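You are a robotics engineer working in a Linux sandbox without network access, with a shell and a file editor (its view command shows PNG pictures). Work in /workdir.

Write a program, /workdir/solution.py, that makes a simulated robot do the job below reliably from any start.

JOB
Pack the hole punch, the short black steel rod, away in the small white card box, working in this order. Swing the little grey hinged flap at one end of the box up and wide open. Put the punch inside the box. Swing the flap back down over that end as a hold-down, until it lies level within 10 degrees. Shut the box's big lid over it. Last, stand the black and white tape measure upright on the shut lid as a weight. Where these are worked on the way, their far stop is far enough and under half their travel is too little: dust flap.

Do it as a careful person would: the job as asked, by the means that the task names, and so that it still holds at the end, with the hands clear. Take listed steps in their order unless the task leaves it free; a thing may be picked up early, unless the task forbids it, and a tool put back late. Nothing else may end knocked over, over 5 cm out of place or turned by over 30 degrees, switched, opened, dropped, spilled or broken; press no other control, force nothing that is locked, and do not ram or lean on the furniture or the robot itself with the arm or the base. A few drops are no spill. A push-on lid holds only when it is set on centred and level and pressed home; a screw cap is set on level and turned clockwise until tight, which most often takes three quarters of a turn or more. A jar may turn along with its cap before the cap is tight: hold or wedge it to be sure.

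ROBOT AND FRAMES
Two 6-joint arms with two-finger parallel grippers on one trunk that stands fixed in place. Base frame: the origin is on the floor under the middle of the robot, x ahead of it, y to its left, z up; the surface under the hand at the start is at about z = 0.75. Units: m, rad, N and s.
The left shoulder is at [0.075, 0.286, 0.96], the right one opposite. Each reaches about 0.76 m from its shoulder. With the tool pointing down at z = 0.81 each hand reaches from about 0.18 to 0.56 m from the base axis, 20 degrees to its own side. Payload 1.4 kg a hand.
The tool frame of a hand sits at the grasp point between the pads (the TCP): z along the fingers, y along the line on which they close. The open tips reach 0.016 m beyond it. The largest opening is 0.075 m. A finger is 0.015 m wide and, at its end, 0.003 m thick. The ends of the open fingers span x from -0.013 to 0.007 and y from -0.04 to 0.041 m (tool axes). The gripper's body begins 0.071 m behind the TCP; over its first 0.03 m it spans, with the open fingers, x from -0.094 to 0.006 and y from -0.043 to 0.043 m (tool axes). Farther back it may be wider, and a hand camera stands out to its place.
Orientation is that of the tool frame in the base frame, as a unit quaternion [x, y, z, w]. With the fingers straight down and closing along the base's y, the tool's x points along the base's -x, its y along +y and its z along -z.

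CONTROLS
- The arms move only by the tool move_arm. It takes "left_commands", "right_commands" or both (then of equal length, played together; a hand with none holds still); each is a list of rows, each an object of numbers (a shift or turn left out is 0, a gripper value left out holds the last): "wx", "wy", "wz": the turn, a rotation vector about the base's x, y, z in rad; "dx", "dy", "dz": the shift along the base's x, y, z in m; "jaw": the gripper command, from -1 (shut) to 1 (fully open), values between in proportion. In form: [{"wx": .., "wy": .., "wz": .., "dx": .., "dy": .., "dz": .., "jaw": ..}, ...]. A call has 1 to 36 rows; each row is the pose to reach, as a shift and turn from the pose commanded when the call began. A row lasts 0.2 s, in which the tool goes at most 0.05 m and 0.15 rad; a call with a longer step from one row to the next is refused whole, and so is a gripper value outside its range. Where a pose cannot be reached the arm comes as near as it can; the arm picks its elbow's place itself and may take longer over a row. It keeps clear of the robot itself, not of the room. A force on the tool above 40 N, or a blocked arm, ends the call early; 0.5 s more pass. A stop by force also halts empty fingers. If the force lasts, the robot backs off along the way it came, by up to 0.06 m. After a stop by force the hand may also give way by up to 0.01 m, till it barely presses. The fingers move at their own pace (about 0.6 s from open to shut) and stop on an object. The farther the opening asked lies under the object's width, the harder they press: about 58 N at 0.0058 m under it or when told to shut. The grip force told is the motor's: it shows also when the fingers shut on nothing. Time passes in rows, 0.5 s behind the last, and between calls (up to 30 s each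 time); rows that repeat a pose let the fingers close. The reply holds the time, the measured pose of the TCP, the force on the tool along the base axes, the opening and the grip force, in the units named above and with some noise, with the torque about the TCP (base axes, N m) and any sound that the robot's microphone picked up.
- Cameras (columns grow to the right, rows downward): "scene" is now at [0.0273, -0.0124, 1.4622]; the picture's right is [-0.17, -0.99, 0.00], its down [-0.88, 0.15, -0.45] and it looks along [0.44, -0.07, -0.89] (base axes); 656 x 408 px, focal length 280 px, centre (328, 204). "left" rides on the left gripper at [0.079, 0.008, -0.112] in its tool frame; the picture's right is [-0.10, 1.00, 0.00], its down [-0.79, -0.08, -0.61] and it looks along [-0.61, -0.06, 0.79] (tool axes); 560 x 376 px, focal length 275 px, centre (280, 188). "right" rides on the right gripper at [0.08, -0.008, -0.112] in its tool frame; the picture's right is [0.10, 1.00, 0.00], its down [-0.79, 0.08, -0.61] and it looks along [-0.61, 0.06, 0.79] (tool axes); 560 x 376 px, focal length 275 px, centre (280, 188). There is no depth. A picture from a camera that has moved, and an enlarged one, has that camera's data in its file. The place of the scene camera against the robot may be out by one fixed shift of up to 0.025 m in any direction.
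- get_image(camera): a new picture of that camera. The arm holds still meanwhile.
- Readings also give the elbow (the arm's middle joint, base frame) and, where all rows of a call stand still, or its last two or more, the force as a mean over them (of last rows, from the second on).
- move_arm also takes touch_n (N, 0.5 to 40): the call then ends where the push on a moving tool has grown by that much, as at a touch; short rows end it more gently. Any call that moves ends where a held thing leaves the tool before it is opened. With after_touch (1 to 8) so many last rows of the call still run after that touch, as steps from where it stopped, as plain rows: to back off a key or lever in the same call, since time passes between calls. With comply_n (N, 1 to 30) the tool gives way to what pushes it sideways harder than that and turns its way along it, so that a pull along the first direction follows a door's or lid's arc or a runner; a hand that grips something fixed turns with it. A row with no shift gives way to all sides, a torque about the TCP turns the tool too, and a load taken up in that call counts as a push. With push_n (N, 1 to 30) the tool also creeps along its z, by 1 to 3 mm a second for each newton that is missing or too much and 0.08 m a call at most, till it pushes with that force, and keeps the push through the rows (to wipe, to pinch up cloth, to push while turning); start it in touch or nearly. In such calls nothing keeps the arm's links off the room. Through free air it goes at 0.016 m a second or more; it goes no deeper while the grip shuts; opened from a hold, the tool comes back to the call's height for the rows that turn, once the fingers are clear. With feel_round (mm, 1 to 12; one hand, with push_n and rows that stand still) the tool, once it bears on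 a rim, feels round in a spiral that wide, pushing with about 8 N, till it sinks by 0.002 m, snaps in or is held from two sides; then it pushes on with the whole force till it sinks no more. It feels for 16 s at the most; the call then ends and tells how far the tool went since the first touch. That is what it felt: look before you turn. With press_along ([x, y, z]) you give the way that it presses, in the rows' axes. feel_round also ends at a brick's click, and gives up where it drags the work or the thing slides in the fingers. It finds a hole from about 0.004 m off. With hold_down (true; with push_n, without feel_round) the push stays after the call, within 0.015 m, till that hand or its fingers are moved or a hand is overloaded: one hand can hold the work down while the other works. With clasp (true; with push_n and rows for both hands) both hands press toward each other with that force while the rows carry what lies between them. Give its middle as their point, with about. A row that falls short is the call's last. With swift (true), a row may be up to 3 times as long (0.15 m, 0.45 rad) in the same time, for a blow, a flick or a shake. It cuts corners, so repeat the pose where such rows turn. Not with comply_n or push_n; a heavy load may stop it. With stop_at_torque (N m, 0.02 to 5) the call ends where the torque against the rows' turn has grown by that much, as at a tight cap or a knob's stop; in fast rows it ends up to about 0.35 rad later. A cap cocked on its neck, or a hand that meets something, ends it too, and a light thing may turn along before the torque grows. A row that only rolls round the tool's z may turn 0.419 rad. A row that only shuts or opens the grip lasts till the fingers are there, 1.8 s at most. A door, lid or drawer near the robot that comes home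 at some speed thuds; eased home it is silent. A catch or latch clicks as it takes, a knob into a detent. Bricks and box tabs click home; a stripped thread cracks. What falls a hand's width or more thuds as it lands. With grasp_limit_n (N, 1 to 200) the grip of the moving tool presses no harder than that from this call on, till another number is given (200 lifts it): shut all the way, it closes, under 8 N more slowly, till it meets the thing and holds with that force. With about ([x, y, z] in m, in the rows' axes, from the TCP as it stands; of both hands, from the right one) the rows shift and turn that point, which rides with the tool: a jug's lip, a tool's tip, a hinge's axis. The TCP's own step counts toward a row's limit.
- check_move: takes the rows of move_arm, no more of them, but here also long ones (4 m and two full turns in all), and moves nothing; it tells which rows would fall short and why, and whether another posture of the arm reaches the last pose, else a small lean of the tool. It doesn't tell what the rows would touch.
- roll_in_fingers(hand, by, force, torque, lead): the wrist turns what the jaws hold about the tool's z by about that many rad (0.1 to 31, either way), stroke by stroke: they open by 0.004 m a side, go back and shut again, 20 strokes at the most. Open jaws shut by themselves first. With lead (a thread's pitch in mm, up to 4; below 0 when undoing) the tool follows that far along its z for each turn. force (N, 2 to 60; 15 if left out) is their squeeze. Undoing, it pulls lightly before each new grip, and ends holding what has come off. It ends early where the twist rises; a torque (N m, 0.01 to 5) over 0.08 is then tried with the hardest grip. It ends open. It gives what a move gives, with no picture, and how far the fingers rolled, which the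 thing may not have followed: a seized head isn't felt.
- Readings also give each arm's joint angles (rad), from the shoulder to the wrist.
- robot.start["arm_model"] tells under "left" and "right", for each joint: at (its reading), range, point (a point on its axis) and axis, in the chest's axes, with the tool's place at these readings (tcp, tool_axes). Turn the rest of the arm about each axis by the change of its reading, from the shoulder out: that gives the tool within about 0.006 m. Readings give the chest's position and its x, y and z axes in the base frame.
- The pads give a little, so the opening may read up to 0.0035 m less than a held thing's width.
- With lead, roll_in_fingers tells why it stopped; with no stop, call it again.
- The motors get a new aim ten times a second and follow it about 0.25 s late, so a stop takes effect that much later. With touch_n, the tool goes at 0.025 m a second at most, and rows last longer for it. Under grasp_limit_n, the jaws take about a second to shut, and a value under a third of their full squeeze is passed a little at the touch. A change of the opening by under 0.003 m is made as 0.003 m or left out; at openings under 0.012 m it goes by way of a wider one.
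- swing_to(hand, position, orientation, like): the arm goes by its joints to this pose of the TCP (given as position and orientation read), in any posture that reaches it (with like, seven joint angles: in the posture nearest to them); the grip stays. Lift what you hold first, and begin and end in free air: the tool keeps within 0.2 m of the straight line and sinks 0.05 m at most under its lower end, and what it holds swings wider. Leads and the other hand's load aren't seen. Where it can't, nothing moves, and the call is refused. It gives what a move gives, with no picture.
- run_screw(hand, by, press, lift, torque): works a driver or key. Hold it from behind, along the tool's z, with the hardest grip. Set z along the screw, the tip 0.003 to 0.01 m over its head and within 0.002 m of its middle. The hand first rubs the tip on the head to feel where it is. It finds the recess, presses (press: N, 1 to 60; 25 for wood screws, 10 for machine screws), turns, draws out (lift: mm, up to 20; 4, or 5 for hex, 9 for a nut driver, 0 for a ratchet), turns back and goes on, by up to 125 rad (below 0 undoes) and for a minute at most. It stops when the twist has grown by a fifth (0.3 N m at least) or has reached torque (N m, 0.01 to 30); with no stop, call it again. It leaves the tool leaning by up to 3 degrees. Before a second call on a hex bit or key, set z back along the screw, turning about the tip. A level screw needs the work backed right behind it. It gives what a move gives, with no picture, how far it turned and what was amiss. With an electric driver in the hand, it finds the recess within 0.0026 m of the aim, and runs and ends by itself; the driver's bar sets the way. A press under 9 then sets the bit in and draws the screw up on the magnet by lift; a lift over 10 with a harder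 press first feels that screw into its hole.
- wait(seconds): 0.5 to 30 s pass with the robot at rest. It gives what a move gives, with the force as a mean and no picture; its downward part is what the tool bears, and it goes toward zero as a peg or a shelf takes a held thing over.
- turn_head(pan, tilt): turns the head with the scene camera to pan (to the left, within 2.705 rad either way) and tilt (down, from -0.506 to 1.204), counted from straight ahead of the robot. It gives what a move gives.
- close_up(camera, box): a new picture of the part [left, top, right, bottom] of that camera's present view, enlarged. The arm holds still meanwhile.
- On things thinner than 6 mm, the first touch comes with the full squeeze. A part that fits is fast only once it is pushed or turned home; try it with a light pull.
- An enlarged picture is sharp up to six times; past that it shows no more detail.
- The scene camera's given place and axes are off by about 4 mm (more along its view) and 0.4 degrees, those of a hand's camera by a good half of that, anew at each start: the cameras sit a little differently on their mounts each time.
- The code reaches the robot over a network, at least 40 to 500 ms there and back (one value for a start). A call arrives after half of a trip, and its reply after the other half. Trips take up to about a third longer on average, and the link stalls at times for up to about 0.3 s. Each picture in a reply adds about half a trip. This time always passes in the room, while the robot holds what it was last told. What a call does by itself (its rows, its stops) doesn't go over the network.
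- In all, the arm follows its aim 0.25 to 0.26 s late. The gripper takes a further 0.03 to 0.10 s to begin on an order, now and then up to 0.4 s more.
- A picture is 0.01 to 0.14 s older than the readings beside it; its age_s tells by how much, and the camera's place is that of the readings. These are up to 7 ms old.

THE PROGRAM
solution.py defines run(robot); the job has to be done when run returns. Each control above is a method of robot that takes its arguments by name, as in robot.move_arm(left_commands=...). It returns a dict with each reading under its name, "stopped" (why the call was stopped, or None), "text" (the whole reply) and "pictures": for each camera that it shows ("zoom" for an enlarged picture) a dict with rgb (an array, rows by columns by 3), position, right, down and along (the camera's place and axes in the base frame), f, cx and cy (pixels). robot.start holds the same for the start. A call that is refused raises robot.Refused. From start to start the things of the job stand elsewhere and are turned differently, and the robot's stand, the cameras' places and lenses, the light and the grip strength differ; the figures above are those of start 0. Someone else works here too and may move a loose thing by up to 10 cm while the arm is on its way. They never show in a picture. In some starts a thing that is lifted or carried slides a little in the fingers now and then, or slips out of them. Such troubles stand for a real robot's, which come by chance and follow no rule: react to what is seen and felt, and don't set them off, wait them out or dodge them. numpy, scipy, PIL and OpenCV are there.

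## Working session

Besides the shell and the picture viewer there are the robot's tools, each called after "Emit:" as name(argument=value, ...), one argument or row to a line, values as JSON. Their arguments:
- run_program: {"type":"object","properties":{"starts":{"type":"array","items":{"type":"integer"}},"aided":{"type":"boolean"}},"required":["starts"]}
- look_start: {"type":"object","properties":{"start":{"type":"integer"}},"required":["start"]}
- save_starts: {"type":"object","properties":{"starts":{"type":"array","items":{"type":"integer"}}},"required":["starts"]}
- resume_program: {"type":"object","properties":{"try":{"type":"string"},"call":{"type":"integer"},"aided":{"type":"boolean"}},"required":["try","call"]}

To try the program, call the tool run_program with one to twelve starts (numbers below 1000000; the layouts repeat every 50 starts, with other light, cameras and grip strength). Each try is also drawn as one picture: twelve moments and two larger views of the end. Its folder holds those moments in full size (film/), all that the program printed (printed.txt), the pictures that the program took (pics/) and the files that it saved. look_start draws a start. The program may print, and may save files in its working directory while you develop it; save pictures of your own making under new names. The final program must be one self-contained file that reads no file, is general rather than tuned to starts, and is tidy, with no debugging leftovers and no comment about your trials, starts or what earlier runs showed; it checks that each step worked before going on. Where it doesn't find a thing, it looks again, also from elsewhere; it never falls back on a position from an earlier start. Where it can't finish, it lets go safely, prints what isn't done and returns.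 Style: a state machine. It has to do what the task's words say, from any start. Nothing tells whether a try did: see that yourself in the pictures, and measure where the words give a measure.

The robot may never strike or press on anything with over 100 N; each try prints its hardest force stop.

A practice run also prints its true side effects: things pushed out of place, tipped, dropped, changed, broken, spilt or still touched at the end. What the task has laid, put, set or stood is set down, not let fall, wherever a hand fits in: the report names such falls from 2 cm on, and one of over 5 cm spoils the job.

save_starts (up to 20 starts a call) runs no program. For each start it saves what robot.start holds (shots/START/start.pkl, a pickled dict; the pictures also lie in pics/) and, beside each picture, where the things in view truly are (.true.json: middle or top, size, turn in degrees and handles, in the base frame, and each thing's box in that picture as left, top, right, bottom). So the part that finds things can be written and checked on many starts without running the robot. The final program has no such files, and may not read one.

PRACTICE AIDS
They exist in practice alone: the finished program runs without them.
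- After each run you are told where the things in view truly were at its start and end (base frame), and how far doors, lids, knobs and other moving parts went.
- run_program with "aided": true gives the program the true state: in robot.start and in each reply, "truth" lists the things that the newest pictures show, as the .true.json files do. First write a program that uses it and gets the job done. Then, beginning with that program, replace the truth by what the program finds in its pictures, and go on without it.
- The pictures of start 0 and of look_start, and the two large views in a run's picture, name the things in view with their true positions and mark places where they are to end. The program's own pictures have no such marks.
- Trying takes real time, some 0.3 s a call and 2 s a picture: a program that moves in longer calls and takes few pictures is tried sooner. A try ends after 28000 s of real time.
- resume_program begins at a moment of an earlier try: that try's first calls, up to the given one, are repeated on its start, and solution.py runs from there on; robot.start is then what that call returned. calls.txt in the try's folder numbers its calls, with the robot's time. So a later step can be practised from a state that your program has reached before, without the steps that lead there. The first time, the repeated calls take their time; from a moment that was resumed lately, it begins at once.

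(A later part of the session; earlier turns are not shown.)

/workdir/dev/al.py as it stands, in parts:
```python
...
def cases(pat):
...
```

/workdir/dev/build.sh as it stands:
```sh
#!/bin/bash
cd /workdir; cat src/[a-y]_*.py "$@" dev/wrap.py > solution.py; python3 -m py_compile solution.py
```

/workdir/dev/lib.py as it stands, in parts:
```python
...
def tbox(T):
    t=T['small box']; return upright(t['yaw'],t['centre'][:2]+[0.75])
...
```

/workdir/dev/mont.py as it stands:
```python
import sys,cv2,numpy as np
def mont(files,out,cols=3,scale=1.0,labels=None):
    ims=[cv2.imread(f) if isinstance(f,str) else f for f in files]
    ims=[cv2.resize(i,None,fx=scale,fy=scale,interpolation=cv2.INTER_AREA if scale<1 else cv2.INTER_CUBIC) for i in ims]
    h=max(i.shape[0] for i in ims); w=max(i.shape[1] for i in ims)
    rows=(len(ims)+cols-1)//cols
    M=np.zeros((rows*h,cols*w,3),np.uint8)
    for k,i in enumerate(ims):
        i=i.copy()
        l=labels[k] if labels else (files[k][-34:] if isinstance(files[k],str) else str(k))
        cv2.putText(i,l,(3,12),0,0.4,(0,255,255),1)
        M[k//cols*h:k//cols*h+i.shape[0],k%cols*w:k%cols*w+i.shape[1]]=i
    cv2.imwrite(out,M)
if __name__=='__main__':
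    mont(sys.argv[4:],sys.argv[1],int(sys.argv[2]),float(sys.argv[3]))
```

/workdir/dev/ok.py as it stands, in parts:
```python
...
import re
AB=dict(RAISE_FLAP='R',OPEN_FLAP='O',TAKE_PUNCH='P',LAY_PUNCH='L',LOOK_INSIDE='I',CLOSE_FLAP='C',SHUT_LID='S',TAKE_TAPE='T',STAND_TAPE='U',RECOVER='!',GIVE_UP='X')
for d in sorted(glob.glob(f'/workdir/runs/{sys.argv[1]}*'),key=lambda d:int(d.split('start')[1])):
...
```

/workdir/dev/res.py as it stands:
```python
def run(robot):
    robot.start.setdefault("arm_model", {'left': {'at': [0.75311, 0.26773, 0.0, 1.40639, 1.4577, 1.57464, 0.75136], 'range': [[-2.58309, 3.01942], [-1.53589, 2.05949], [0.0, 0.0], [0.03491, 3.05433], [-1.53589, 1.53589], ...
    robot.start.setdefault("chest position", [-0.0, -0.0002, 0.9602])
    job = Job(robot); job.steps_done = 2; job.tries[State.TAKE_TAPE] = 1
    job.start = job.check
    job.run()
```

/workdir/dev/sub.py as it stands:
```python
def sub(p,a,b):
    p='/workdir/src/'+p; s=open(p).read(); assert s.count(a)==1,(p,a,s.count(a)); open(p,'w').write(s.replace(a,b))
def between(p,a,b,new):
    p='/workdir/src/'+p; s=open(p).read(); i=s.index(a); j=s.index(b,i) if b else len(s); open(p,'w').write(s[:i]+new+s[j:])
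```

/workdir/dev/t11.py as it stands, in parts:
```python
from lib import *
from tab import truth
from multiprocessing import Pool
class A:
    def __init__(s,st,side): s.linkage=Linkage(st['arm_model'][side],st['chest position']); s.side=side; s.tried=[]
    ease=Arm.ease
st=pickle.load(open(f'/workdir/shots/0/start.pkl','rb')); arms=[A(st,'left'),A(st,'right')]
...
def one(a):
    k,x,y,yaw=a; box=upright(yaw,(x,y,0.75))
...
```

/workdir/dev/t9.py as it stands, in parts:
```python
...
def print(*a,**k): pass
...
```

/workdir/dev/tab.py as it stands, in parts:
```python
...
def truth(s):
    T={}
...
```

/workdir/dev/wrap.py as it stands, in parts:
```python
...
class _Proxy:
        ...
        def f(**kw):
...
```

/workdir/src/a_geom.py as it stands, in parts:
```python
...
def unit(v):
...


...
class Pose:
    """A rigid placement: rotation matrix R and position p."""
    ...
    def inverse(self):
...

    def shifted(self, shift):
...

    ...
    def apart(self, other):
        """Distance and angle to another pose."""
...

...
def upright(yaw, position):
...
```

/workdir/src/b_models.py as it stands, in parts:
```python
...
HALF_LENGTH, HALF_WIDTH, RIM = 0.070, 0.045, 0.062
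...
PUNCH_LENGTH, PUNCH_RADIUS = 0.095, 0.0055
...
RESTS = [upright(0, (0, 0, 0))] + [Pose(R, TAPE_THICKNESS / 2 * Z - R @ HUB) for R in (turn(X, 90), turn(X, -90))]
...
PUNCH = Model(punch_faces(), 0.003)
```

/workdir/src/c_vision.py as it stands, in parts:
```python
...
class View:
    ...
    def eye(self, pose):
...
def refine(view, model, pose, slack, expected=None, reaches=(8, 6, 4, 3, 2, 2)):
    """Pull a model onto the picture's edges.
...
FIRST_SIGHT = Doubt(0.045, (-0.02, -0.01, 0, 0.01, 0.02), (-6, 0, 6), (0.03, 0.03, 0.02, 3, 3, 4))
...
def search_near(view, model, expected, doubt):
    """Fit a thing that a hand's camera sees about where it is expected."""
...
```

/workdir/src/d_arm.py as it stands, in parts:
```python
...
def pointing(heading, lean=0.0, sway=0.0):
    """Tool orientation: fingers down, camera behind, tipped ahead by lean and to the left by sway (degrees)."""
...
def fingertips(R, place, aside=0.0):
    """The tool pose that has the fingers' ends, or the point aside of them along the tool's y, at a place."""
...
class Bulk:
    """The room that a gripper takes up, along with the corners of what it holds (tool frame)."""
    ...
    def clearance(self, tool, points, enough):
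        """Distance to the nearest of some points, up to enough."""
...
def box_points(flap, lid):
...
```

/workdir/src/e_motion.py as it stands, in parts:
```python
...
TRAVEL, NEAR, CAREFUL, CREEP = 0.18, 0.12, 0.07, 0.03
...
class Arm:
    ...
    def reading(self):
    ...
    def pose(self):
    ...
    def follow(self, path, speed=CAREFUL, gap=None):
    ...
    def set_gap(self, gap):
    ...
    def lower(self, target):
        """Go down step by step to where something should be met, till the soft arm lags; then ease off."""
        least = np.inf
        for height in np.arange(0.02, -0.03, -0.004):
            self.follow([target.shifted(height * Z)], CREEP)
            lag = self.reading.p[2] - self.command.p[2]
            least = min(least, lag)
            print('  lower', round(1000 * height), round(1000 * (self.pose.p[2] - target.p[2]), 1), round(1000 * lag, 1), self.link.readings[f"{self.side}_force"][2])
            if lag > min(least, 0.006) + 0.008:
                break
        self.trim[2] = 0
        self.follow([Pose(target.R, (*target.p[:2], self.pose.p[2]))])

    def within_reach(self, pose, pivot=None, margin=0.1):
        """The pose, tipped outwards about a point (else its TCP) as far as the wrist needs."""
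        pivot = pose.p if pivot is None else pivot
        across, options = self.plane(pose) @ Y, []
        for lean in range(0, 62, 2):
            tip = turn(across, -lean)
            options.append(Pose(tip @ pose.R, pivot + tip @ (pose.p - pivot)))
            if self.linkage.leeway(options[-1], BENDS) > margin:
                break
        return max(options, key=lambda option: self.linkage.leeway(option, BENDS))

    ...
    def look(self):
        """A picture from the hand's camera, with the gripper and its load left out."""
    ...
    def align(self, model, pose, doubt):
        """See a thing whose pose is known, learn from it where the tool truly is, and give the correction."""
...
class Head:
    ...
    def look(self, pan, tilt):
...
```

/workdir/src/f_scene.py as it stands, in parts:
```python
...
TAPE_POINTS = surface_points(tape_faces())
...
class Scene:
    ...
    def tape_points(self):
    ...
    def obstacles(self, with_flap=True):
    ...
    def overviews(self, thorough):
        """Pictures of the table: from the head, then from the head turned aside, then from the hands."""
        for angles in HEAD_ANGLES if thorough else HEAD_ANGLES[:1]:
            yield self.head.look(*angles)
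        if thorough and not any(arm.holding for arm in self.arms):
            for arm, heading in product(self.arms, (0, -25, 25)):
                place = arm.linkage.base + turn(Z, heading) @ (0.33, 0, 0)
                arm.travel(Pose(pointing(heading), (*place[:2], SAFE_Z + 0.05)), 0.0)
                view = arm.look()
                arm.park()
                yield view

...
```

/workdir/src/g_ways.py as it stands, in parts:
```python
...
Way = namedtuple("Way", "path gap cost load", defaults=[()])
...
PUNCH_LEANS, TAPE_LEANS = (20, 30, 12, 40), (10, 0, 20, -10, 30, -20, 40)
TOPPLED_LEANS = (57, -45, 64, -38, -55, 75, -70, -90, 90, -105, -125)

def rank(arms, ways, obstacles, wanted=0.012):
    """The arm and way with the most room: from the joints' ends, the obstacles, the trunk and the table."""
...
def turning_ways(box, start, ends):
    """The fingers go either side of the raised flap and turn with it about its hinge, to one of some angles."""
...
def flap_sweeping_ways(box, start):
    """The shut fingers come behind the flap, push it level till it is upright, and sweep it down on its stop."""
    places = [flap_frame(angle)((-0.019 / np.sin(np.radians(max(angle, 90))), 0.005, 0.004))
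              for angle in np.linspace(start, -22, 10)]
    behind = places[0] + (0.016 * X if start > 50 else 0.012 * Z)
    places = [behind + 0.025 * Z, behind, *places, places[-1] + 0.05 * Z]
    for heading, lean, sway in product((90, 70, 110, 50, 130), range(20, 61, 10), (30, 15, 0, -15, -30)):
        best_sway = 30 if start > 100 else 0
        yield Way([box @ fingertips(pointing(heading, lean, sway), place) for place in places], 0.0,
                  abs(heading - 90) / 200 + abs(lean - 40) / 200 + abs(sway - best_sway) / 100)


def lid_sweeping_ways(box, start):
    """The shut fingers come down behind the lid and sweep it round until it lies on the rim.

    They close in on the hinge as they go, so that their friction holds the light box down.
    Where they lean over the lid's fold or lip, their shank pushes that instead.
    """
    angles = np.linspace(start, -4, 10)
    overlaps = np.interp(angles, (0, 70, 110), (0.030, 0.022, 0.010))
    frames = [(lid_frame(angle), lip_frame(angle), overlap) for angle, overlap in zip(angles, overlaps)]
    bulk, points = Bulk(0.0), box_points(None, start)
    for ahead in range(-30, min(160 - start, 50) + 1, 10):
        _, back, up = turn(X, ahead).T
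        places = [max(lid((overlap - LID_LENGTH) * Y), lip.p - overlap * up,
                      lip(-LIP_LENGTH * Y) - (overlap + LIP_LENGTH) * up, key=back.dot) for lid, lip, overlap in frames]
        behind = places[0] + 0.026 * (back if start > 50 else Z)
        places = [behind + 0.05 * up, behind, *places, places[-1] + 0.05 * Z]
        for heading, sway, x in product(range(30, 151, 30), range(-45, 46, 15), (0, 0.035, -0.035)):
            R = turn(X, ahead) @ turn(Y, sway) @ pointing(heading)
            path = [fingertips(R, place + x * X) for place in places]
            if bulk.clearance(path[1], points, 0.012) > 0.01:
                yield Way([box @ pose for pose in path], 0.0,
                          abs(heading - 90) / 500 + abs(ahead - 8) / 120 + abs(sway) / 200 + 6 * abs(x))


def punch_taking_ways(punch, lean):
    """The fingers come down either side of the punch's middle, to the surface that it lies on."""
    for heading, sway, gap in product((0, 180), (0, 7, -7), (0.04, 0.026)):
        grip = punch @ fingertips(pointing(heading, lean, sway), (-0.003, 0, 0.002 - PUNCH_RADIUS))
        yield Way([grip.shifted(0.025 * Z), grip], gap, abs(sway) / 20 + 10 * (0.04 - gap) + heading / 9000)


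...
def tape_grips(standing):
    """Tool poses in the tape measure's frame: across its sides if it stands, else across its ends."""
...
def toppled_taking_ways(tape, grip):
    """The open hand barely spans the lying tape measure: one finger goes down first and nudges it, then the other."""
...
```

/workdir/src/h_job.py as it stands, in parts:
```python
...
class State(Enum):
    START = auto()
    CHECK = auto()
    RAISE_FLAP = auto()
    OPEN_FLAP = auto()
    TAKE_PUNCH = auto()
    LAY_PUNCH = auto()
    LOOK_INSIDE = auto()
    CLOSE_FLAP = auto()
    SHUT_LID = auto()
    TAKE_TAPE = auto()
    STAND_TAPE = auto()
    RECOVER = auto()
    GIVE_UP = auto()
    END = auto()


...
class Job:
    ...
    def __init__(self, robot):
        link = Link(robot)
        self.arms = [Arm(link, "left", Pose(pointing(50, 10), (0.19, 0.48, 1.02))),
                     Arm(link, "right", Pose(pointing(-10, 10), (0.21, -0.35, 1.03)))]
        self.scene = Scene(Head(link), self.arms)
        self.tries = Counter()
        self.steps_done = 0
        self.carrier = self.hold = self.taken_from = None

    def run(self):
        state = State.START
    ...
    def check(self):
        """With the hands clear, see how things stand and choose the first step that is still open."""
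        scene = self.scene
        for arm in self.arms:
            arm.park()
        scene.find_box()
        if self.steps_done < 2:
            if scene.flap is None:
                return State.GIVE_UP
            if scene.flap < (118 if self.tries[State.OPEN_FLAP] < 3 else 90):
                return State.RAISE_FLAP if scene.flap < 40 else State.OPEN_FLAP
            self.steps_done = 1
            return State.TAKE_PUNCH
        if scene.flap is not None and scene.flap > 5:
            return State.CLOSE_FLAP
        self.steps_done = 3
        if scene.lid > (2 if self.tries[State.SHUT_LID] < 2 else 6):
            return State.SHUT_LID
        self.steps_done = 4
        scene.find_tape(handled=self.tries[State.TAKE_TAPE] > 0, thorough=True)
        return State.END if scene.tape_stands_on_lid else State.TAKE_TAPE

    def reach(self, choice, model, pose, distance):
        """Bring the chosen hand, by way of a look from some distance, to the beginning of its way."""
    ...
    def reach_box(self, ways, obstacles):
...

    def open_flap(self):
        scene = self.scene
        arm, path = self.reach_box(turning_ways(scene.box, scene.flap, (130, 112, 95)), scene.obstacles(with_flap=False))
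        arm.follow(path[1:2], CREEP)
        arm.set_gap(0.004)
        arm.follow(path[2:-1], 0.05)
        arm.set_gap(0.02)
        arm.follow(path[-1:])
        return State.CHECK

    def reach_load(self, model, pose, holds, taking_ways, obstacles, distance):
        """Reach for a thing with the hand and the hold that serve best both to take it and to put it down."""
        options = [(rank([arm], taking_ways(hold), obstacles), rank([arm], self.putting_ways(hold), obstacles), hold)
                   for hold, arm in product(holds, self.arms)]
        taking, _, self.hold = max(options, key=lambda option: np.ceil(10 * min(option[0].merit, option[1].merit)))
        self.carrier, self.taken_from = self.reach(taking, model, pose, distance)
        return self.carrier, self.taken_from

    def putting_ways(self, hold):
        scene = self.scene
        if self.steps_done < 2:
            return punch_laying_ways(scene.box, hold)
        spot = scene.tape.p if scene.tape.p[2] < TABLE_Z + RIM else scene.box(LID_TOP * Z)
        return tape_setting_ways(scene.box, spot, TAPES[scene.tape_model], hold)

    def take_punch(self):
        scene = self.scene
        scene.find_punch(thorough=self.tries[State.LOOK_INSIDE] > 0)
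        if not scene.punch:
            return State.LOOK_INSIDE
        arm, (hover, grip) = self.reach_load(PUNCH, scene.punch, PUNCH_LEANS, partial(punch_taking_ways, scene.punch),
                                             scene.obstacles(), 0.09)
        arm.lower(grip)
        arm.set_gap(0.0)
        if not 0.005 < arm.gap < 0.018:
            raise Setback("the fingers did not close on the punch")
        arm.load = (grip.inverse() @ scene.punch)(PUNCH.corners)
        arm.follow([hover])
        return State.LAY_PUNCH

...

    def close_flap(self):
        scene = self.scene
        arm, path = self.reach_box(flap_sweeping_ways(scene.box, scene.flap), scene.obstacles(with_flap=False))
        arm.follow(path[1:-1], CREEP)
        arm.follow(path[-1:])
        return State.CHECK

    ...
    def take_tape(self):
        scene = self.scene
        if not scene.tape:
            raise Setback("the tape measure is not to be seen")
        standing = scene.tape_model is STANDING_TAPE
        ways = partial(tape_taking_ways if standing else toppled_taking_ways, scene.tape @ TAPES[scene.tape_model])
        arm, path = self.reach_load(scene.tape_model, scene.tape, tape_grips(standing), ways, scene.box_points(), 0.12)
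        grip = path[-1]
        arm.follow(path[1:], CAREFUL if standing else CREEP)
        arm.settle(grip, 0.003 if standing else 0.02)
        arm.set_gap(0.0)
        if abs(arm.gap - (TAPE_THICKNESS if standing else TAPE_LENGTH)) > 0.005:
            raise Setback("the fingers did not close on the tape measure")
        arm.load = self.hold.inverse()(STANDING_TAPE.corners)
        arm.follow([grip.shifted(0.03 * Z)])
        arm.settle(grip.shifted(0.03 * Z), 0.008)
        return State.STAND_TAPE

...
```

View /workdir/dev/a.png

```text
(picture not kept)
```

```bash
cd /workdir && sed -n '/^class Fit\|^Fit\|^def refine\|SIGHT/,$p' src/c_vision.py
```

```text
class Fit:
    """A model's pose in a picture; score is the share of its edges found, evidence their surplus over the missing."""

    def __init__(self, view, model, pose):
        contour = model.contour(view.eye(pose))
        support = view.support(contour, pose)
        self.view, self.model, self.pose = view, model, pose
        self.seen = len(support) / max(len(contour), 1)
        self.evidence = (support - 0.5).sum()
        self.score = support.sum() / max(len(support), 0.3 * len(contour), 1)


def scan(view, guesses, reach, keep):
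    """Slide each (model, pose) over the picture by up to reach pixels; give the best few."""
    maps = view.edge_maps()
    windows = np.lib.stride_tricks.sliding_window_view(maps, (2 * reach + 1,) * 2, axis=(2, 3))
    found = []
    for model, pose in guesses:
        contour = model.rough_contour(view.eye(pose))
        pixels, normals = view.outline(contour, pose)
        corner = np.round(pixels).astype(int) - reach
        inside = ((corner >= 0) & (corner < windows.shape[3:1:-1])).all(axis=1)
        bins = np.round(np.arctan2(normals[:, 1], normals[:, 0]) * 8 / np.pi).astype(int) % 16
        total = windows[contour.kinds[inside], bins[inside], corner[inside, 1], corner[inside, 0]].sum(axis=0)
        row, column = np.unravel_index(total.argmax(), total.shape)
        shift = np.array([column - reach, row - reach, 0]) * view.depth(pose(model.centre)) / view.f
        found.append((total.max() / max(len(contour), 1), model, pose.shifted(view.camera.R @ shift)))
    best = []
    for _, model, pose in sorted(found, key=lambda entry: -entry[0]):
        if all(model is not other or np.any(np.array(pose.apart(place)) > (0.02, 0.4)) for other, place in best):
            best.append((model, pose))
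            if len(best) == keep:
                break
    return best


def refine(view, model, pose, slack, expected=None, reaches=(8, 6, 4, 3, 2, 2)):
    """Pull a model onto the picture's edges.

    slack gives how far the pose may stray from the expected one: three shifts
    and three turns (degrees) about the base's axes.
    """
    expected = expected or pose
    stiffness = np.diag(1 / np.r_[slack[:3], np.radians(slack[3:])] ** 2)
    for reach in reaches:
        contour = model.contour(view.eye(pose))
        if len(contour) < 12:
            break
        pixels, normals = view.outline(contour, pose)
        offsets, answers = view.edge_profiles(contour, pixels, normals, reach)
        answers *= sample(view.usable, pixels[:, None] + offsets[:, None] * normals[:, None], cv2.BORDER_CONSTANT)
        peak = (answers * np.exp(-0.5 * (offsets / reach) ** 2)).argmax(axis=1)
        near = answers ** 4 * (np.abs(offsets - offsets[peak, None]) <= 1.5)
        misses = near @ offsets / (near.sum(axis=1) + 1e-9)
        strength = answers[np.arange(len(peak)), peak] ** 2
        trust = strength / (strength + 1) * np.where(contour.kinds == WARM, 0.3, 0.6)
        points, pivot = pose(contour.points), pose(model.centre)
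        nudges = [X, Y, Z] + [np.cross(axis, points - pivot) for axis in (X, Y, Z)]
        slopes = np.column_stack([np.sum((view.pixels(points + 1e-5 * n) - pixels) * normals, axis=1) / 1e-5
                                  for n in nudges])
        stray = np.r_[pivot - expected(model.centre), to_rotvec(pose.R @ expected.R.T)]
        step = np.zeros(6)
        for width in (reach, reach / 2, reach / 3):
            weighted = slopes.T * trust / (1 + ((misses - slopes @ step) / width) ** 2) ** 2
            step = np.linalg.solve(weighted @ slopes + stiffness, weighted @ misses - stiffness @ stray)
        spin = from_rotvec(step[3:])
        pose = Pose(spin @ pose.R, pivot + step[:3] + spin @ (pose.p - pivot))
    return Fit(view, model, pose)


def distinct(fits, least=(0.005, 0.1)):
    """The fits, best first, without those within some distance and angle of a better one."""
    kept = []
    for fit in sorted(fits, key=lambda fit: -fit.evidence):
        if all(np.greater(fit.pose.apart(other.pose), least).any() for other in kept):
            kept.append(fit)
    return kept


LOOKING_DOWN = np.column_stack([-Y, -X, -Z])
ON_TABLE = (0.03, 0.03, 0.0005, 0.2, 0.2, 20)
STEADY = (0.01, 0.01, 0.006, 0.3, 0.3, 5)


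def search_level(view, models, middle, half_size, yaws, pixel_size, keep):
    """Likely places of a thing that stands level within half_size (x, y) of middle."""
    cell = 0.08
    spans = [cell * np.arange(-n, n + 1) for n in np.ceil(np.array(half_size) / cell - 0.5)]
    border = cell / 2 + max(model.radius for model in models) + 0.04
    plan = view.redrawn(LOOKING_DOWN, middle + models[0].centre[2] * Z, pixel_size,
                        np.array([spans[1][-1], spans[0][-1]]) + border)
    turns = [turn(Z, yaw) for yaw in yaws]
    guesses = [(model, Pose(R, middle + (dx, dy, 0))) for model, R, dx, dy in product(models, turns, *spans)]
    return scan(plan, guesses, int(cell / 2 / pixel_size) + 1, keep)


# How far a thing may be from where a hand expects it: across and along the view, in yaw and in tilt (degrees).
Doubt = namedtuple("Doubt", "reach depths yaws slack")
FIRST_SIGHT = Doubt(0.045, (-0.02, -0.01, 0, 0.01, 0.02), (-6, 0, 6), (0.03, 0.03, 0.02, 3, 3, 4))
SECOND_SIGHT = Doubt(0.02, (-0.006, 0, 0.006), (0,), (0.006, 0.006, 0.004, 0.5, 0.5, 0.7))


def search_near(view, model, expected, doubt):
    """Fit a thing that a hand's camera sees about where it is expected."""
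    middle = expected(model.centre)
    along = unit(middle - view.camera.p)
    right = unit(np.cross(view.camera.R[:, 1], along))
    pixel_size = model.radius / 45
    aimed = view.redrawn(np.column_stack([right, np.cross(along, right), along]), middle, pixel_size,
                         1.3 * model.radius + doubt.reach)
    guesses = [(model, Pose(turn(Z, yaw) @ expected.R, expected.p + depth * along))
               for yaw, depth in product(doubt.yaws, doubt.depths)]
    starts = [expected] + [pose for _, pose in scan(aimed, guesses, int(doubt.reach / pixel_size), 3)]
    reaches = (16, 12, 9, 6, 4, 3, 2, 2)
    best = distinct(refine(view, model, pose, doubt.slack, expected, reaches) for pose in starts)[0]
    for nudge in np.random.default_rng(0).normal(size=(24, 6)):
        spin, pivot = from_rotvec(0.01 * doubt.slack[3] * nudge[3:]), best.pose(model.centre)
        start = Pose(spin @ best.pose.R, pivot + spin @ (best.pose.p - pivot) + 0.004 * nudge[:3])
        best = distinct([best, refine(view, model, start, doubt.slack, expected, reaches)])[0]
    return best
```

```bash
cd /workdir/dev && python3 - <<'E'
from sub import *
between('e_motion.py','''        least = np.inf
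''','''    def within_reach''','''        self.trim[2], free_lag = 0, 0.002
        for height in np.arange(0.02, -0.03, -0.004):
            self.follow([target.shifted(height * Z)], CREEP)
            lag = self.reading.p[2] - self.command.p[2]
            if self.pose.p[2] > target.p[2] + 0.01:
                free_lag = min(lag, 0.006)
            print('  lower', round(1000 * height), round(1000 * (self.pose.p[2] - target.p[2]), 1), round(1000 * lag, 1), self.link.readings[f"{self.side}_force"][2])
            if lag > free_lag + 0.008:
                break
        self.follow([Pose(target.R, (*target.p[:2], self.pose.p[2]))])

''')
sub('g_ways.py','product((0, 180), (0, 7, -7), (0.04, 0.026))','product((0, 180), range(-21, 22, 7), (0.04, 0.026))')
sub('g_ways.py','abs(sway) / 20 + 10 * (0.04 - gap)','abs(sway) / 30 + 10 * (0.04 - gap)')
sub('g_ways.py','np.linspace(start, -22, 10)','np.linspace(start, -30, 10)')
sub('g_ways.py','''def punch_taking_ways''','''def pushing_ways(box, lid, direction):
    """The shut fingers come down beside the middle of a wall and slide the box along one of its axes."""
    bulk, points = Bulk(0.0), box_points(None, lid)
    for side, heading, lean, sway in product((1, -1), range(0, 360, 30), (0, 20, 40), (0, 20, -20)):
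        wall = side * direction * (HALF_LENGTH, HALF_WIDTH, 0) + (RIM - 0.016) * Z
        path = [fingertips(pointing(heading, lean, sway), wall + along * direction + up * Z)
                for along, up in ((-0.022, 0.04), (-0.022, 0), (BOX_SHIFT - 0.005, 0), (BOX_SHIFT - 0.025, 0.04))]
        if bulk.clearance(path[1], points, 0.014) > 0.012:
            yield Way([box @ pose for pose in path], 0.0, abs(lean - 20) / 200 + abs(sway) / 200)


def punch_taking_ways''')
sub('g_ways.py','''TOPPLED_LEANS = (''','''BOX_SHIFT = 0.045
TOPPLED_LEANS = (''')
E
cat > t13.py <<'E'
from t11 import *
def one(n):
    rng=np.random.default_rng(n); T=truth(n%38); box=tbox(T); tape=sys.argv[1]=='t'
    src=np.array(T['tape measure' if tape and 'tape measure' in T else 'hole punch']['centre']); 
    if tape and src[1]<0: src=np.array([0.43,0.28,0])
    pts=TAPE_POINTS if tape else PUNCH.points; rest=RESTS[1+n%2] if tape else RESTS[0]
    while True:
        p=box.p+(src-box.p)*rng.uniform(0,1)+rng.normal(size=3)*0.035; p[2]=0.75+(0 if tape else PUNCH_RADIUS)
        th=upright(rng.uniform(0,360) if tape or n%2 else box.yaw+90*rng.integers(4),p)@rest
        q=np.abs((box.inverse()@th)(pts))[:,:2]-(0.07,0.045); g=q.max(1).min()
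        if 0<g<0.02: break
    loc=box.inverse()(p); k=np.argmax(np.abs(loc[:2])-(0.07,0.045)); d=-np.sign(loc[k])*np.eye(3)[k]
    fl,lid=(None,0) if tape else (127,110); ms=[]
    for s in (0,0.03,0.045,0.06):
        b=box.shifted(box.R@d*s); ob=b(box_points(fl,lid))
        ms.append(max(rank(arms,toppled_taking_ways(th,h),ob).merit for h in tape_grips(False)) if tape else max(rank(arms,punch_taking_ways(th,l),ob).merit for l in PUNCH_LEANS))
    c=rank(arms,pushing_ways(box,lid,d),th(pts),0.008); c2=rank(arms,pushing_ways(box.shifted(box.R@d*0.045),lid,-d),np.zeros((0,3)),0.008)
    return ms+[c.merit,c2.merit],(box.p[:2].round(2),round(box.yaw),(loc*1000).round(),d)
if __name__=='__main__':
    R=Pool(2).map(one,range(76)); M=np.array([r[0] for r in R]); print('feasible',(M>0).mean(0),'good',(M>0.3).mean(0))
    for m,t in R:
        if m[0]<=0 and min(m[2],m[4],m[5])<0.15: print(np.round(m,2),*t)
E
time python3 t13.py p; python3 t13.py t
```

```text
feasible [0.6842 1.     1.     1.     1.     0.9868] good [0.3816 0.8553 0.9737 1.     1.     0.9868]
feasible [0.5263 0.8816 0.9211 0.9474 0.8421 0.7105] good [0.4737 0.7763 0.9079 0.9474 0.8421 0.6842]
[-0.57  0.42  1.    1.    -inf  1.  ] [ 0.42 -0.01] -162 [-40. -92.   0.] [0. 1. 0.]
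[-0.27  1.    1.    1.    -inf -1.31] [0.48 0.03] -94 [-42. -94.   0.] [0. 1. 0.]
[-0.41  1.    1.    1.    1.    -inf] [ 0.38 -0.02] -107 [-9. 92.  0.] [-0. -1. -0.]
[-0.03  0.53  0.53  0.83  -inf  1.  ] [0.4  0.04] -128 [-44. -89.   0.] [0. 1. 0.]
[-0.53  0.64  1.    1.    1.    -inf] [ 0.38 -0.03] -52 [ 9. 87.  0.] [-0. -1. -0.]
[-0.19  0.73  0.73  0.73  1.    -inf] [0.41 0.  ] -74 [-85.  97.   0.] [-0. -1. -0.]
[-0.14  1.    1.    1.    -inf  0.08] [ 0.44 -0.04] -108 [-104.  -88.    0.] [0. 1. 0.]
[-0.33 -0.33 -0.33 -0.33  0.9   1.  ] [ 0.52 -0.03] -78 [-121.   35.    0.] [1. 0. 0.]
[-0.02  0.23  1.    1.    -inf  1.  ] [ 0.42 -0.01] -162 [-79. -95.   0.] [0. 1. 0.]
[-1.31 -1.31 -1.31 -1.31  1.    -inf] [0.43 0.05] -86 [-58.  89.   0.] [-0. -1. -0.]
[-0.62 -0.39  0.    0.5   1.    1.  ] [0.47 0.09] -83 [-104.   -1.    0.] [1. 0. 0.]
[-1.31 -1.31 -1.31 -1.31  1.    -inf] [0.45 0.03] -39 [ -5. 102.   0.] [-0. -1. -0.]
[-0.5  1.   1.   1.   1.  -inf] [0.41 0.  ] -74 [-106.   93.    0.] [-0. -1. -0.]
[-0.51  0.28  0.84  1.    -inf  0.87] [0.42 0.14] -93 [-69. -87.   0.] [0. 1. 0.]
[-0.08  1.    1.    1.    1.    -inf] [ 0.34 -0.08] -34 [-61.  99.   0.] [-0. -1. -0.]
[-1.31 -1.31 -1.31 -1.31  0.9   1.  ] [ 0.52 -0.03] -78 [-102.   56.    0.] [1. 0. 0.]
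[-0.4  -0.53  0.    0.64  1.    1.  ] [0.41 0.06] -90 [-108.    5.    0.] [1. 0. 0.]
real	0m12.169s
user	0m20.854s
sys	0m0.129s
```

```bash
cd /workdir/dev && python3 - <<'E'
from sub import *
sub('g_ways.py','BOX_SHIFT = 0.045\n','')
between('g_ways.py','def pushing_ways','def punch_taking_ways','''def pushing_ways(box, lid, direction):
    """The shut fingers come down beside the middle of a wall and slide the box 3 cm along one of its axes."""
    bulk, points = Bulk(0.0), box_points(None, lid)
    span = points[points[:, 2] < RIM] @ direction
    track = [(-0.022, RIM + 0.024), (-0.022, RIM - 0.018), (0.028, RIM - 0.018), (0.012, RIM - 0.018), (0.008, RIM + 0.024)]
    for wall, heading, lean, sway in product((span.min(), span.max()), range(0, 360, 30), (0, 20, 40), (0, 20, -20)):
        path = [fingertips(pointing(heading, lean, sway), (wall + along) * direction + z * Z) for along, z in track]
        if bulk.clearance(path[1], points, 0.012) > 0.01:
            yield Way([box @ pose for pose in path], 0.0, abs(lean - 20) / 200 + abs(sway) / 200)


''')
between('h_job.py','    RAISE_FLAP = auto()','    RECOVER = auto()','''    RAISE_FLAP = auto()
    OPEN_FLAP = auto()
    TAKE_PUNCH = auto()
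    LAY_PUNCH = auto()
    LOOK_INSIDE = auto()
    RETURN_FLAP = auto()
    PRESS_FLAP = auto()
    SHUT_LID = auto()
    TAKE_TAPE = auto()
    STAND_TAPE = auto()
    MAKE_ROOM = auto()
''')
sub('h_job.py','''        self.carrier = self.hold = self.taken_from = None
''','''        self.carrier = self.hold = self.taken_from = None
        self.next_push, self.pushes = np.zeros((2, 3))
''')
sub('h_job.py','''        if scene.flap is not None and scene.flap > 5:
            return State.CLOSE_FLAP
''','''        if scene.flap is not None and scene.flap > (2 if self.tries[State.PRESS_FLAP] < 2 else 5):
            return State.RETURN_FLAP if scene.flap > 80 and self.tries[State.RETURN_FLAP] < 3 else State.PRESS_FLAP
''')
between('h_job.py','    def open_flap','    def putting_ways','''    def open_flap(self):
        return self.turn_flap((130, 112, 95))

    def return_flap(self):
        return self.turn_flap((50, 68, 90))

    def turn_flap(self, ends):
        scene = self.scene
        arm, path = self.reach_box(turning_ways(scene.box, scene.flap, ends), scene.obstacles(with_flap=False))
        arm.follow(path[1:2], CREEP)
        arm.set_gap(0.004)
        arm.follow(path[2:-1], 0.05)
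        arm.set_gap(0.02)
        arm.follow(path[-1:])
        return State.CHECK

    def plan_carry(self, holds, taking_ways, obstacles):
        """Choose the hand and the hold that serve best both to take a thing and to put it down."""
        options = [(rank([arm], taking_ways(hold), obstacles), rank([arm], self.putting_ways(hold), obstacles), hold)
                   for hold, arm in product(holds, self.arms)]
        taking, _, self.hold = max(options, key=lambda option: np.ceil(10 * min(option[0].merit, option[1].merit)))
        self.carrier, self.taken_from = taking.arm, taking.way.path
        return taking

    def needs_room(self, thing, taking):
        """Whether a thing is hard to take so close beside the box, and the box may yet be pushed away from it."""
        place = self.scene.box.inverse()(thing.p)
        gaps = np.abs(place[:2]) - (HALF_LENGTH, HALF_WIDTH)
        self.next_push = -np.sign(place) * (X, Y)[gaps.argmax()]
        return taking.merit < 0.4 and 0 < gaps.max() < 0.08 and self.pushes @ self.next_push < 1

    def make_room(self):
        scene = self.scene
        arm, path = self.reach_box(pushing_ways(scene.box, scene.lid, self.next_push), scene.loose_points())
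        self.pushes += self.next_push
        arm.follow(path[1:], CREEP)
        return State.CHECK

''')
sub('h_job.py','''        arm, (hover, grip) = self.reach_load(PUNCH, scene.punch, PUNCH_LEANS, partial(punch_taking_ways, scene.punch),
                                             scene.obstacles(), 0.09)
''','''        taking = self.plan_carry(PUNCH_LEANS, partial(punch_taking_ways, scene.punch), scene.obstacles())
        if self.needs_room(scene.punch, taking):
            return State.MAKE_ROOM
        arm, (hover, grip) = self.reach(taking, PUNCH, scene.punch, 0.09)
''')
sub('h_job.py','''        arm, path = self.reach_load(scene.tape_model, scene.tape, tape_grips(standing), ways, scene.box_points(), 0.12)
''','''        taking = self.plan_carry(tape_grips(standing), ways, scene.box_points())
        if self.needs_room(scene.tape, taking):
            return State.MAKE_ROOM
        arm, path = self.reach(taking, scene.tape_model, scene.tape, 0.12)
''')
sub('h_job.py','def close_flap','def press_flap')
sub('h_job.py','pushing_ways(scene.box, scene.lid, self.next_push), scene.loose_points())','pushing_ways(scene.box, scene.flap, scene.lid, self.next_push), scene.tape_points())')
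sub('g_ways.py','def pushing_ways(box, lid, direction)','def pushing_ways(box, flap, lid, direction)')
sub('g_ways.py','''Bulk(0.0), box_points(None, lid)''','''Bulk(0.0), box_points(flap, lid)''')
sub('g_ways.py','''        if bulk.clearance(path[1], points, 0.012) > 0.01:
            yield Way([box @ pose for pose in path], 0.0, abs(lean - 20)''','''        if all(bulk.clearance(pose, points, 0.012) > 0.01 for pose in path[:2]):
            yield Way([box @ pose for pose in path], 0.0, abs(lean - 20)''')
sub('f_scene.py','''                view = arm.look()
''','''                if self.box:
                    with suppress(Setback):
                        arm.align(self.box_model, self.box, FIRST_SIGHT)
                view = arm.look()
''')
E
cat al.py; python3 t13.py t | head -1;  python3 t13.py p | head -1
```

```text
# offline re-run of hand-camera aligns
from lib import *
def cases(pat):
    for d in sorted(glob.glob(f'/workdir/runs/{pat}*')):
        run=os.path.basename(d); L=load(run); K=pickle.load(open(d+'/fits.pkl','rb')); notes=open(d+'/notes.txt').read().splitlines()[:-1]
        for k in K:
            if not k['doubt']: continue
            for t in notes:
                if t==k['note']: break
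                w=t.split()[1:]
                if w[0]=='STATE': state=w[1]
                if w[0]=='BOX': j=w.index('flap'); fl=eval(w[j+1]),int(w[j+3])
            m={'TAKE_PUNCH':PUNCH,'TAKE_TAPE':TAPE}.get(state) or box_model(*fl)
            v=View.of(list(L[k['i']][2]['pictures'].values())[0]); v.camera=Pose(*k['cam']); v.usable=np.unpackbits(k['usable'])[:v.grey.size].reshape(v.grey.shape)
            yield run,k['i'],state,v,m,Pose(*k['exp']),k['doubt'][0]>0.03,Pose(*k['pose'])
if __name__=='__main__':
    rng=np.random.default_rng(0); ims=[];lab=[]; n=0; tt=0
    for run,i,state,v,m,exp,first,old in cases(sys.argv[1]):
        if m in(PUNCH,TAPE) or not first: continue
        t0=time.time(); f=search_near(v,m,exp,FIRST_SIGHT); tt+=time.time()-t0; n+=1
        best=f
        for _ in range(25):
            c=best.pose(m.centre); S=from_rotvec(rng.normal(size=3)*0.03); p=Pose(S@best.pose.R,c+S@(best.pose.p-c)+rng.normal(size=3)*0.004)
            g=refine(v,m,p,FIRST_SIGHT.slack,exp,(16,12,9,6,4,3,2,2))
            if g.evidence>best.evidence: best=g
        d=np.linalg.norm(best.pose((0.04,0,0.06))-f.pose((0.04,0,0.06)))
        if d>0.002 or len(sys.argv)>2: print(run,i,state,round(f.score,2),round(best.score,2),round(f.evidence),round(best.evidence),round(d*1000,1),np.degrees(to_rotvec(best.pose.R@exp.R.T)).round(1))
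        if d>0.002 or best.score<0.75: ims+=[draw(v,[(m,f.pose)]),draw(v,[(m,best.pose)])]; lab+=[f'{run[9:]} {i}','best']
    print(n,tt/n)
    if ims: mont(ims[:16],'dev/m1.png',4,0.85,lab[:16])multiprocessing.pool.RemoteTraceback: 
"""
Traceback (most recent call last):
  File "/workdir/dev/t13.py", line 17, in one
    c=rank(arms,pushing_ways(box,lid,d),th(pts),0.008); c2=rank(arms,pushing_ways(box.shifted(box.R@d*0.045),lid,-d),np.zeros((0,3)),0.008)
                ~~~~~~~~~~~~^^^^^^^^^^^
TypeError: pushing_ways() missing 1 required positional argument: 'direction'
"""

The above exception was the direct cause of the following exception:

Traceback (most recent call last):
  File "/workdir/dev/t13.py", line 20, in <module>
    R=Pool(2).map(one,range(76)); M=np.array([r[0] for r in R]); print('feasible',(M>0).mean(0),'good',(M>0.3).mean(0))
TypeError: pushing_ways() missing 1 required positional argument: 'direction'
multiprocessing.pool.RemoteTraceback: 
"""
Traceback (most recent call last):
  File "/workdir/dev/t13.py", line 17, in one
    c=rank(arms,pushing_ways(box,lid,d),th(pts),0.008); c2=rank(arms,pushing_ways(box.shifted(box.R@d*0.045),lid,-d),np.zeros((0,3)),0.008)
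                ~~~~~~~~~~~~^^^^^^^^^^^
TypeError: pushing_ways() missing 1 required positional argument: 'direction'
"""

The above exception was the direct cause of the following exception:

Traceback (most recent call last):
  File "/workdir/dev/t13.py", line 20, in <module>
    R=Pool(2).map(one,range(76)); M=np.array([r[0] for r in R]); print('feasible',(M>0).mean(0),'good',(M>0.3).mean(0))
TypeError: pushing_ways() missing 1 required positional argument: 'direction'
```

```bash
cd /workdir/dev && sed -i 's/,lid,d)/,fl,lid,d)/; s/,lid,-d)/,fl,lid,-d)/' t13.py && python3 t13.py t | head -1;  python3 t13.py p | head -1
sed -i "s/'TAKE_TAPE':TAPE}/'TAKE_TAPE':STANDING_TAPE}/" al.py
cat > t14.py <<'E'
from al import *
import lib
from multiprocessing import Pool
C=[c for p in ('012','013','016','018') for c in cases(p) if c[2]=='TAKE_PUNCH' and c[6]]
def one(k):
    run,i,state,v,m,exp,first,old=C[k]; rng=np.random.default_rng(k); f=best=search_near(v,m,exp,FIRST_SIGHT)
    for _ in range(150):
        g=refine(v,m,best.pose.shifted(rng.normal(size=3)*0.003+rng.normal()*0.02*unit(best.pose.p-v.camera.p)),FIRST_SIGHT.slack,exp,(16,12,9,6,4,3,2,2))
        if g.evidence>best.evidence: best=g
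    # robustness: perturb the expectation
    errs=[search_near(v,m,exp.shifted(rng.normal(size=3)*0.008),FIRST_SIGHT).pose.apart(best.pose)[0] for _ in range(4)]
    return run,i,round(f.score,2),round(best.score,2),round(old.apart(best.pose)[0]*1000),round(f.pose.apart(best.pose)[0]*1000),np.round(np.array(errs)*1000)
if __name__=='__main__':
    R=Pool(2).map(one,range(len(C))); print(len(R),sum((r[6]>8).sum()+(r[5]>8) for r in R))
    for r in R:
        if max(r[4],r[5],*r[6])>8: print(*r)
E
time python3 t14.py
```

```text
feasible [0.5263 0.8816 0.9211 0.9474 1.     0.9737] good [0.4737 0.7763 0.9079 0.9474 1.     0.9737]
feasible [0.6842 1.     1.     1.     1.     1.    ] good [0.3816 0.8553 0.9737 1.     1.     1.    ]
47 5
012_start33 137 0.88 0.88 18 0 [0. 0. 2. 1.]
012_start33 144 0.88 0.88 25 1 [1. 2. 2. 1.]
012_start33 151 0.87 0.87 25 0 [1. 1. 1. 0.]
012_start4 40 0.87 0.87 39 4 [ 4.  1.  6. 12.]
018_start77 37 0.86 0.9 41 41 [ 1. 42. 44. 42.]
real	4m22.732s
user	6m5.673s
sys	0m1.886s
```

```bash
cd /workdir && sed 's/job.steps_done = 2; job.tries\[State.TAKE_TAPE\] = 1/job.steps_done = 1/; s/    job.start = job.check//' dev/res.py > dev/res1.py && dev/build.sh dev/res1.py && sed -i "s/CLOSE_FLAP='C'/CLOSE_FLAP='C',PRESS_FLAP='C',RETURN_FLAP='B',MAKE_ROOM='M'/" dev/ok.py
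```

```text
(no output)
```

Emit:
resume_program(
  try="018_start25",
  call=78,
  aided=true,
)

```text
start 25: the program ran to its end; ended at 261 s after 126 calls; force stops 0; side effects: none; picture: runs/019_start25/film.png
truly, at the start (base frame, m): dust flap middle [0.43, -0.06, 0.812], turned to -0.0 degrees (shut -5.0, open 130.0); hole punch middle [0.482, -0.228, 0.756], turned 0.0 degrees; small white box top [0.463, -0.017, 0.753], turned -130.0 degrees; box lid middle [0.512, -0.058, 0.86], turned to 110.0 degrees (shut 0.0, open 150.0); tape measure middle [0.463, 0.188, 0.783], turned 10.0 degrees; small box middle [0.463, -0.017, 0.781], turned -130.0 degrees; marking pen middle [0.413, 0.4, 0.755], turned -90.0 degrees
truly, at the end (base frame, m): dust flap middle [0.395, -0.051, 0.825], turned to 127.7 degrees (shut -5.0, open 130.0); hole punch middle [0.475, -0.059, 0.756], turned 126.0 degrees; small white box top [0.454, 0.001, 0.753], turned -140.0 degrees; box lid middle [0.496, -0.048, 0.86], turned to 110.1 degrees (shut 0.0, open 150.0); tape measure middle [0.463, 0.188, 0.783], turned 10.0 degrees; small box middle [0.454, 0.001, 0.781], turned -140.0 degrees; marking pen middle [0.413, 0.4, 0.755], turned -90.0 degrees
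truly, parts that move: dust flap turns from -5 (shut) to 130 (open) degrees: -0 at the start, -0 to 127.7 on the way, 127.7 at the end; box lid turns from 0 (shut) to 150 (open) degrees: 110 at the start, 110 to 110.1 on the way, 110.1 at the end; strap end turns from -70 (shut) to 70 (open) degrees: 0 at the start, 0 to 0 on the way, 0 at the end; pouch mouth turns from 0 (shut) to 26 (open) degrees: -0 at the start, -0.4 to -0 on the way, -0.1 at the end; zip slider slides from 0 (shut) to 127 (open) mm: 0 at the start, 0 to 0 on the way, 0 at the end; pouch mouth turns from 0 (shut) to 26 (open) degrees: -0.5 at the start, -1.1 to -0.5 on the way, -1.1 at the end; pouch mouth turns from 0 (shut) to 26 (open) degrees: -0 at the start, -0 to -0 on the way, -0 at the end; pouch mouth turns from 0 (shut) to 26 (open) degrees: -0.3 at the start, -0.3 to -0.3 on the way, -0.3 at the end
[51] TAKE_PUNCH: no hand has a clear way to the work
[68] TAKE_PUNCH: the left hand does not see the thing where it was
[90] TAKE_PUNCH: the fingers did not close on the punch
[122] TAKE_PUNCH: no hand has a clear way to the work
[126] Not done: put the punch in the box; swing the flap back down; shut the lid; stand the tape measure on the lid
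```

```bash
cd /workdir && python3 dev/sm.py 019 | cut -c1-250; python3 dev/ok.py 019
```

```text
019_start25 real 190 cpu 54 f130 l110 s.95 [127.7 110.1 [454,1] -140] shows 0.93 0.94 TAPE 0 [0.462 0.2 0.75 ] 10 0.94 
 7 TAKE_PUNCH 
 16 LOOK_INSIDE (22mm 4d .96) dark 0.2 f130 l110 s.95 [127.7 110.1 [454,1] -140] 
 22 TAKE_PUNCH (16mm 3d .91) TAKE_PUNCH: no hand has a clear way to the work 
 51 RECOVER f130 l110 s.95 [127.7 110.1 [454,1] -140] 
 53 TAKE_PUNCH l0.15 (57mm 5d .57) TAKE_PUNCH: the left hand does not see the thing where it was 
 68 RECOVER f130 l110 s.94 [127.7 110.1 [454,1] -140] 
 72 TAKE_PUNCH l0.12 (53mm 10d .77) (14mm 0d .61) (10mm 0d .6) (5mm 0d .65) (3mm 0d .62) low37.5/-0.1N TAKE_PUNCH: the fingers did not close on the punch 
 90 RECOVER f130 l110 s.94 [127.7 110.1 [454,1] -140] 
 94 TAKE_PUNCH TAKE_PUNCH: no hand has a clear way to the work 
 122 RECOVER f130 l110 s.95 [127.7 110.1 [454,1] -140] 
 124 GIVE_UP Not done: put the punch in the box; swing the flap back down; shut the lid; stand the tape measure on the lid
019_start25 PIP!P!P!P!X al0.57 bs0.94 w0.12 box0 punch[22,59,6] f127.7 l110.1 tape[-127,-137,33] t1 [51] TAKE_PUNCH: no hand has a clear way to the work [68] TAKE_PUNCH: the left hand does not see the thing where it was [90] TAKE_PUNCH: the fingers did not close on the punch [122] TAKE_PUNCH: no hand has a clear way to the work
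```

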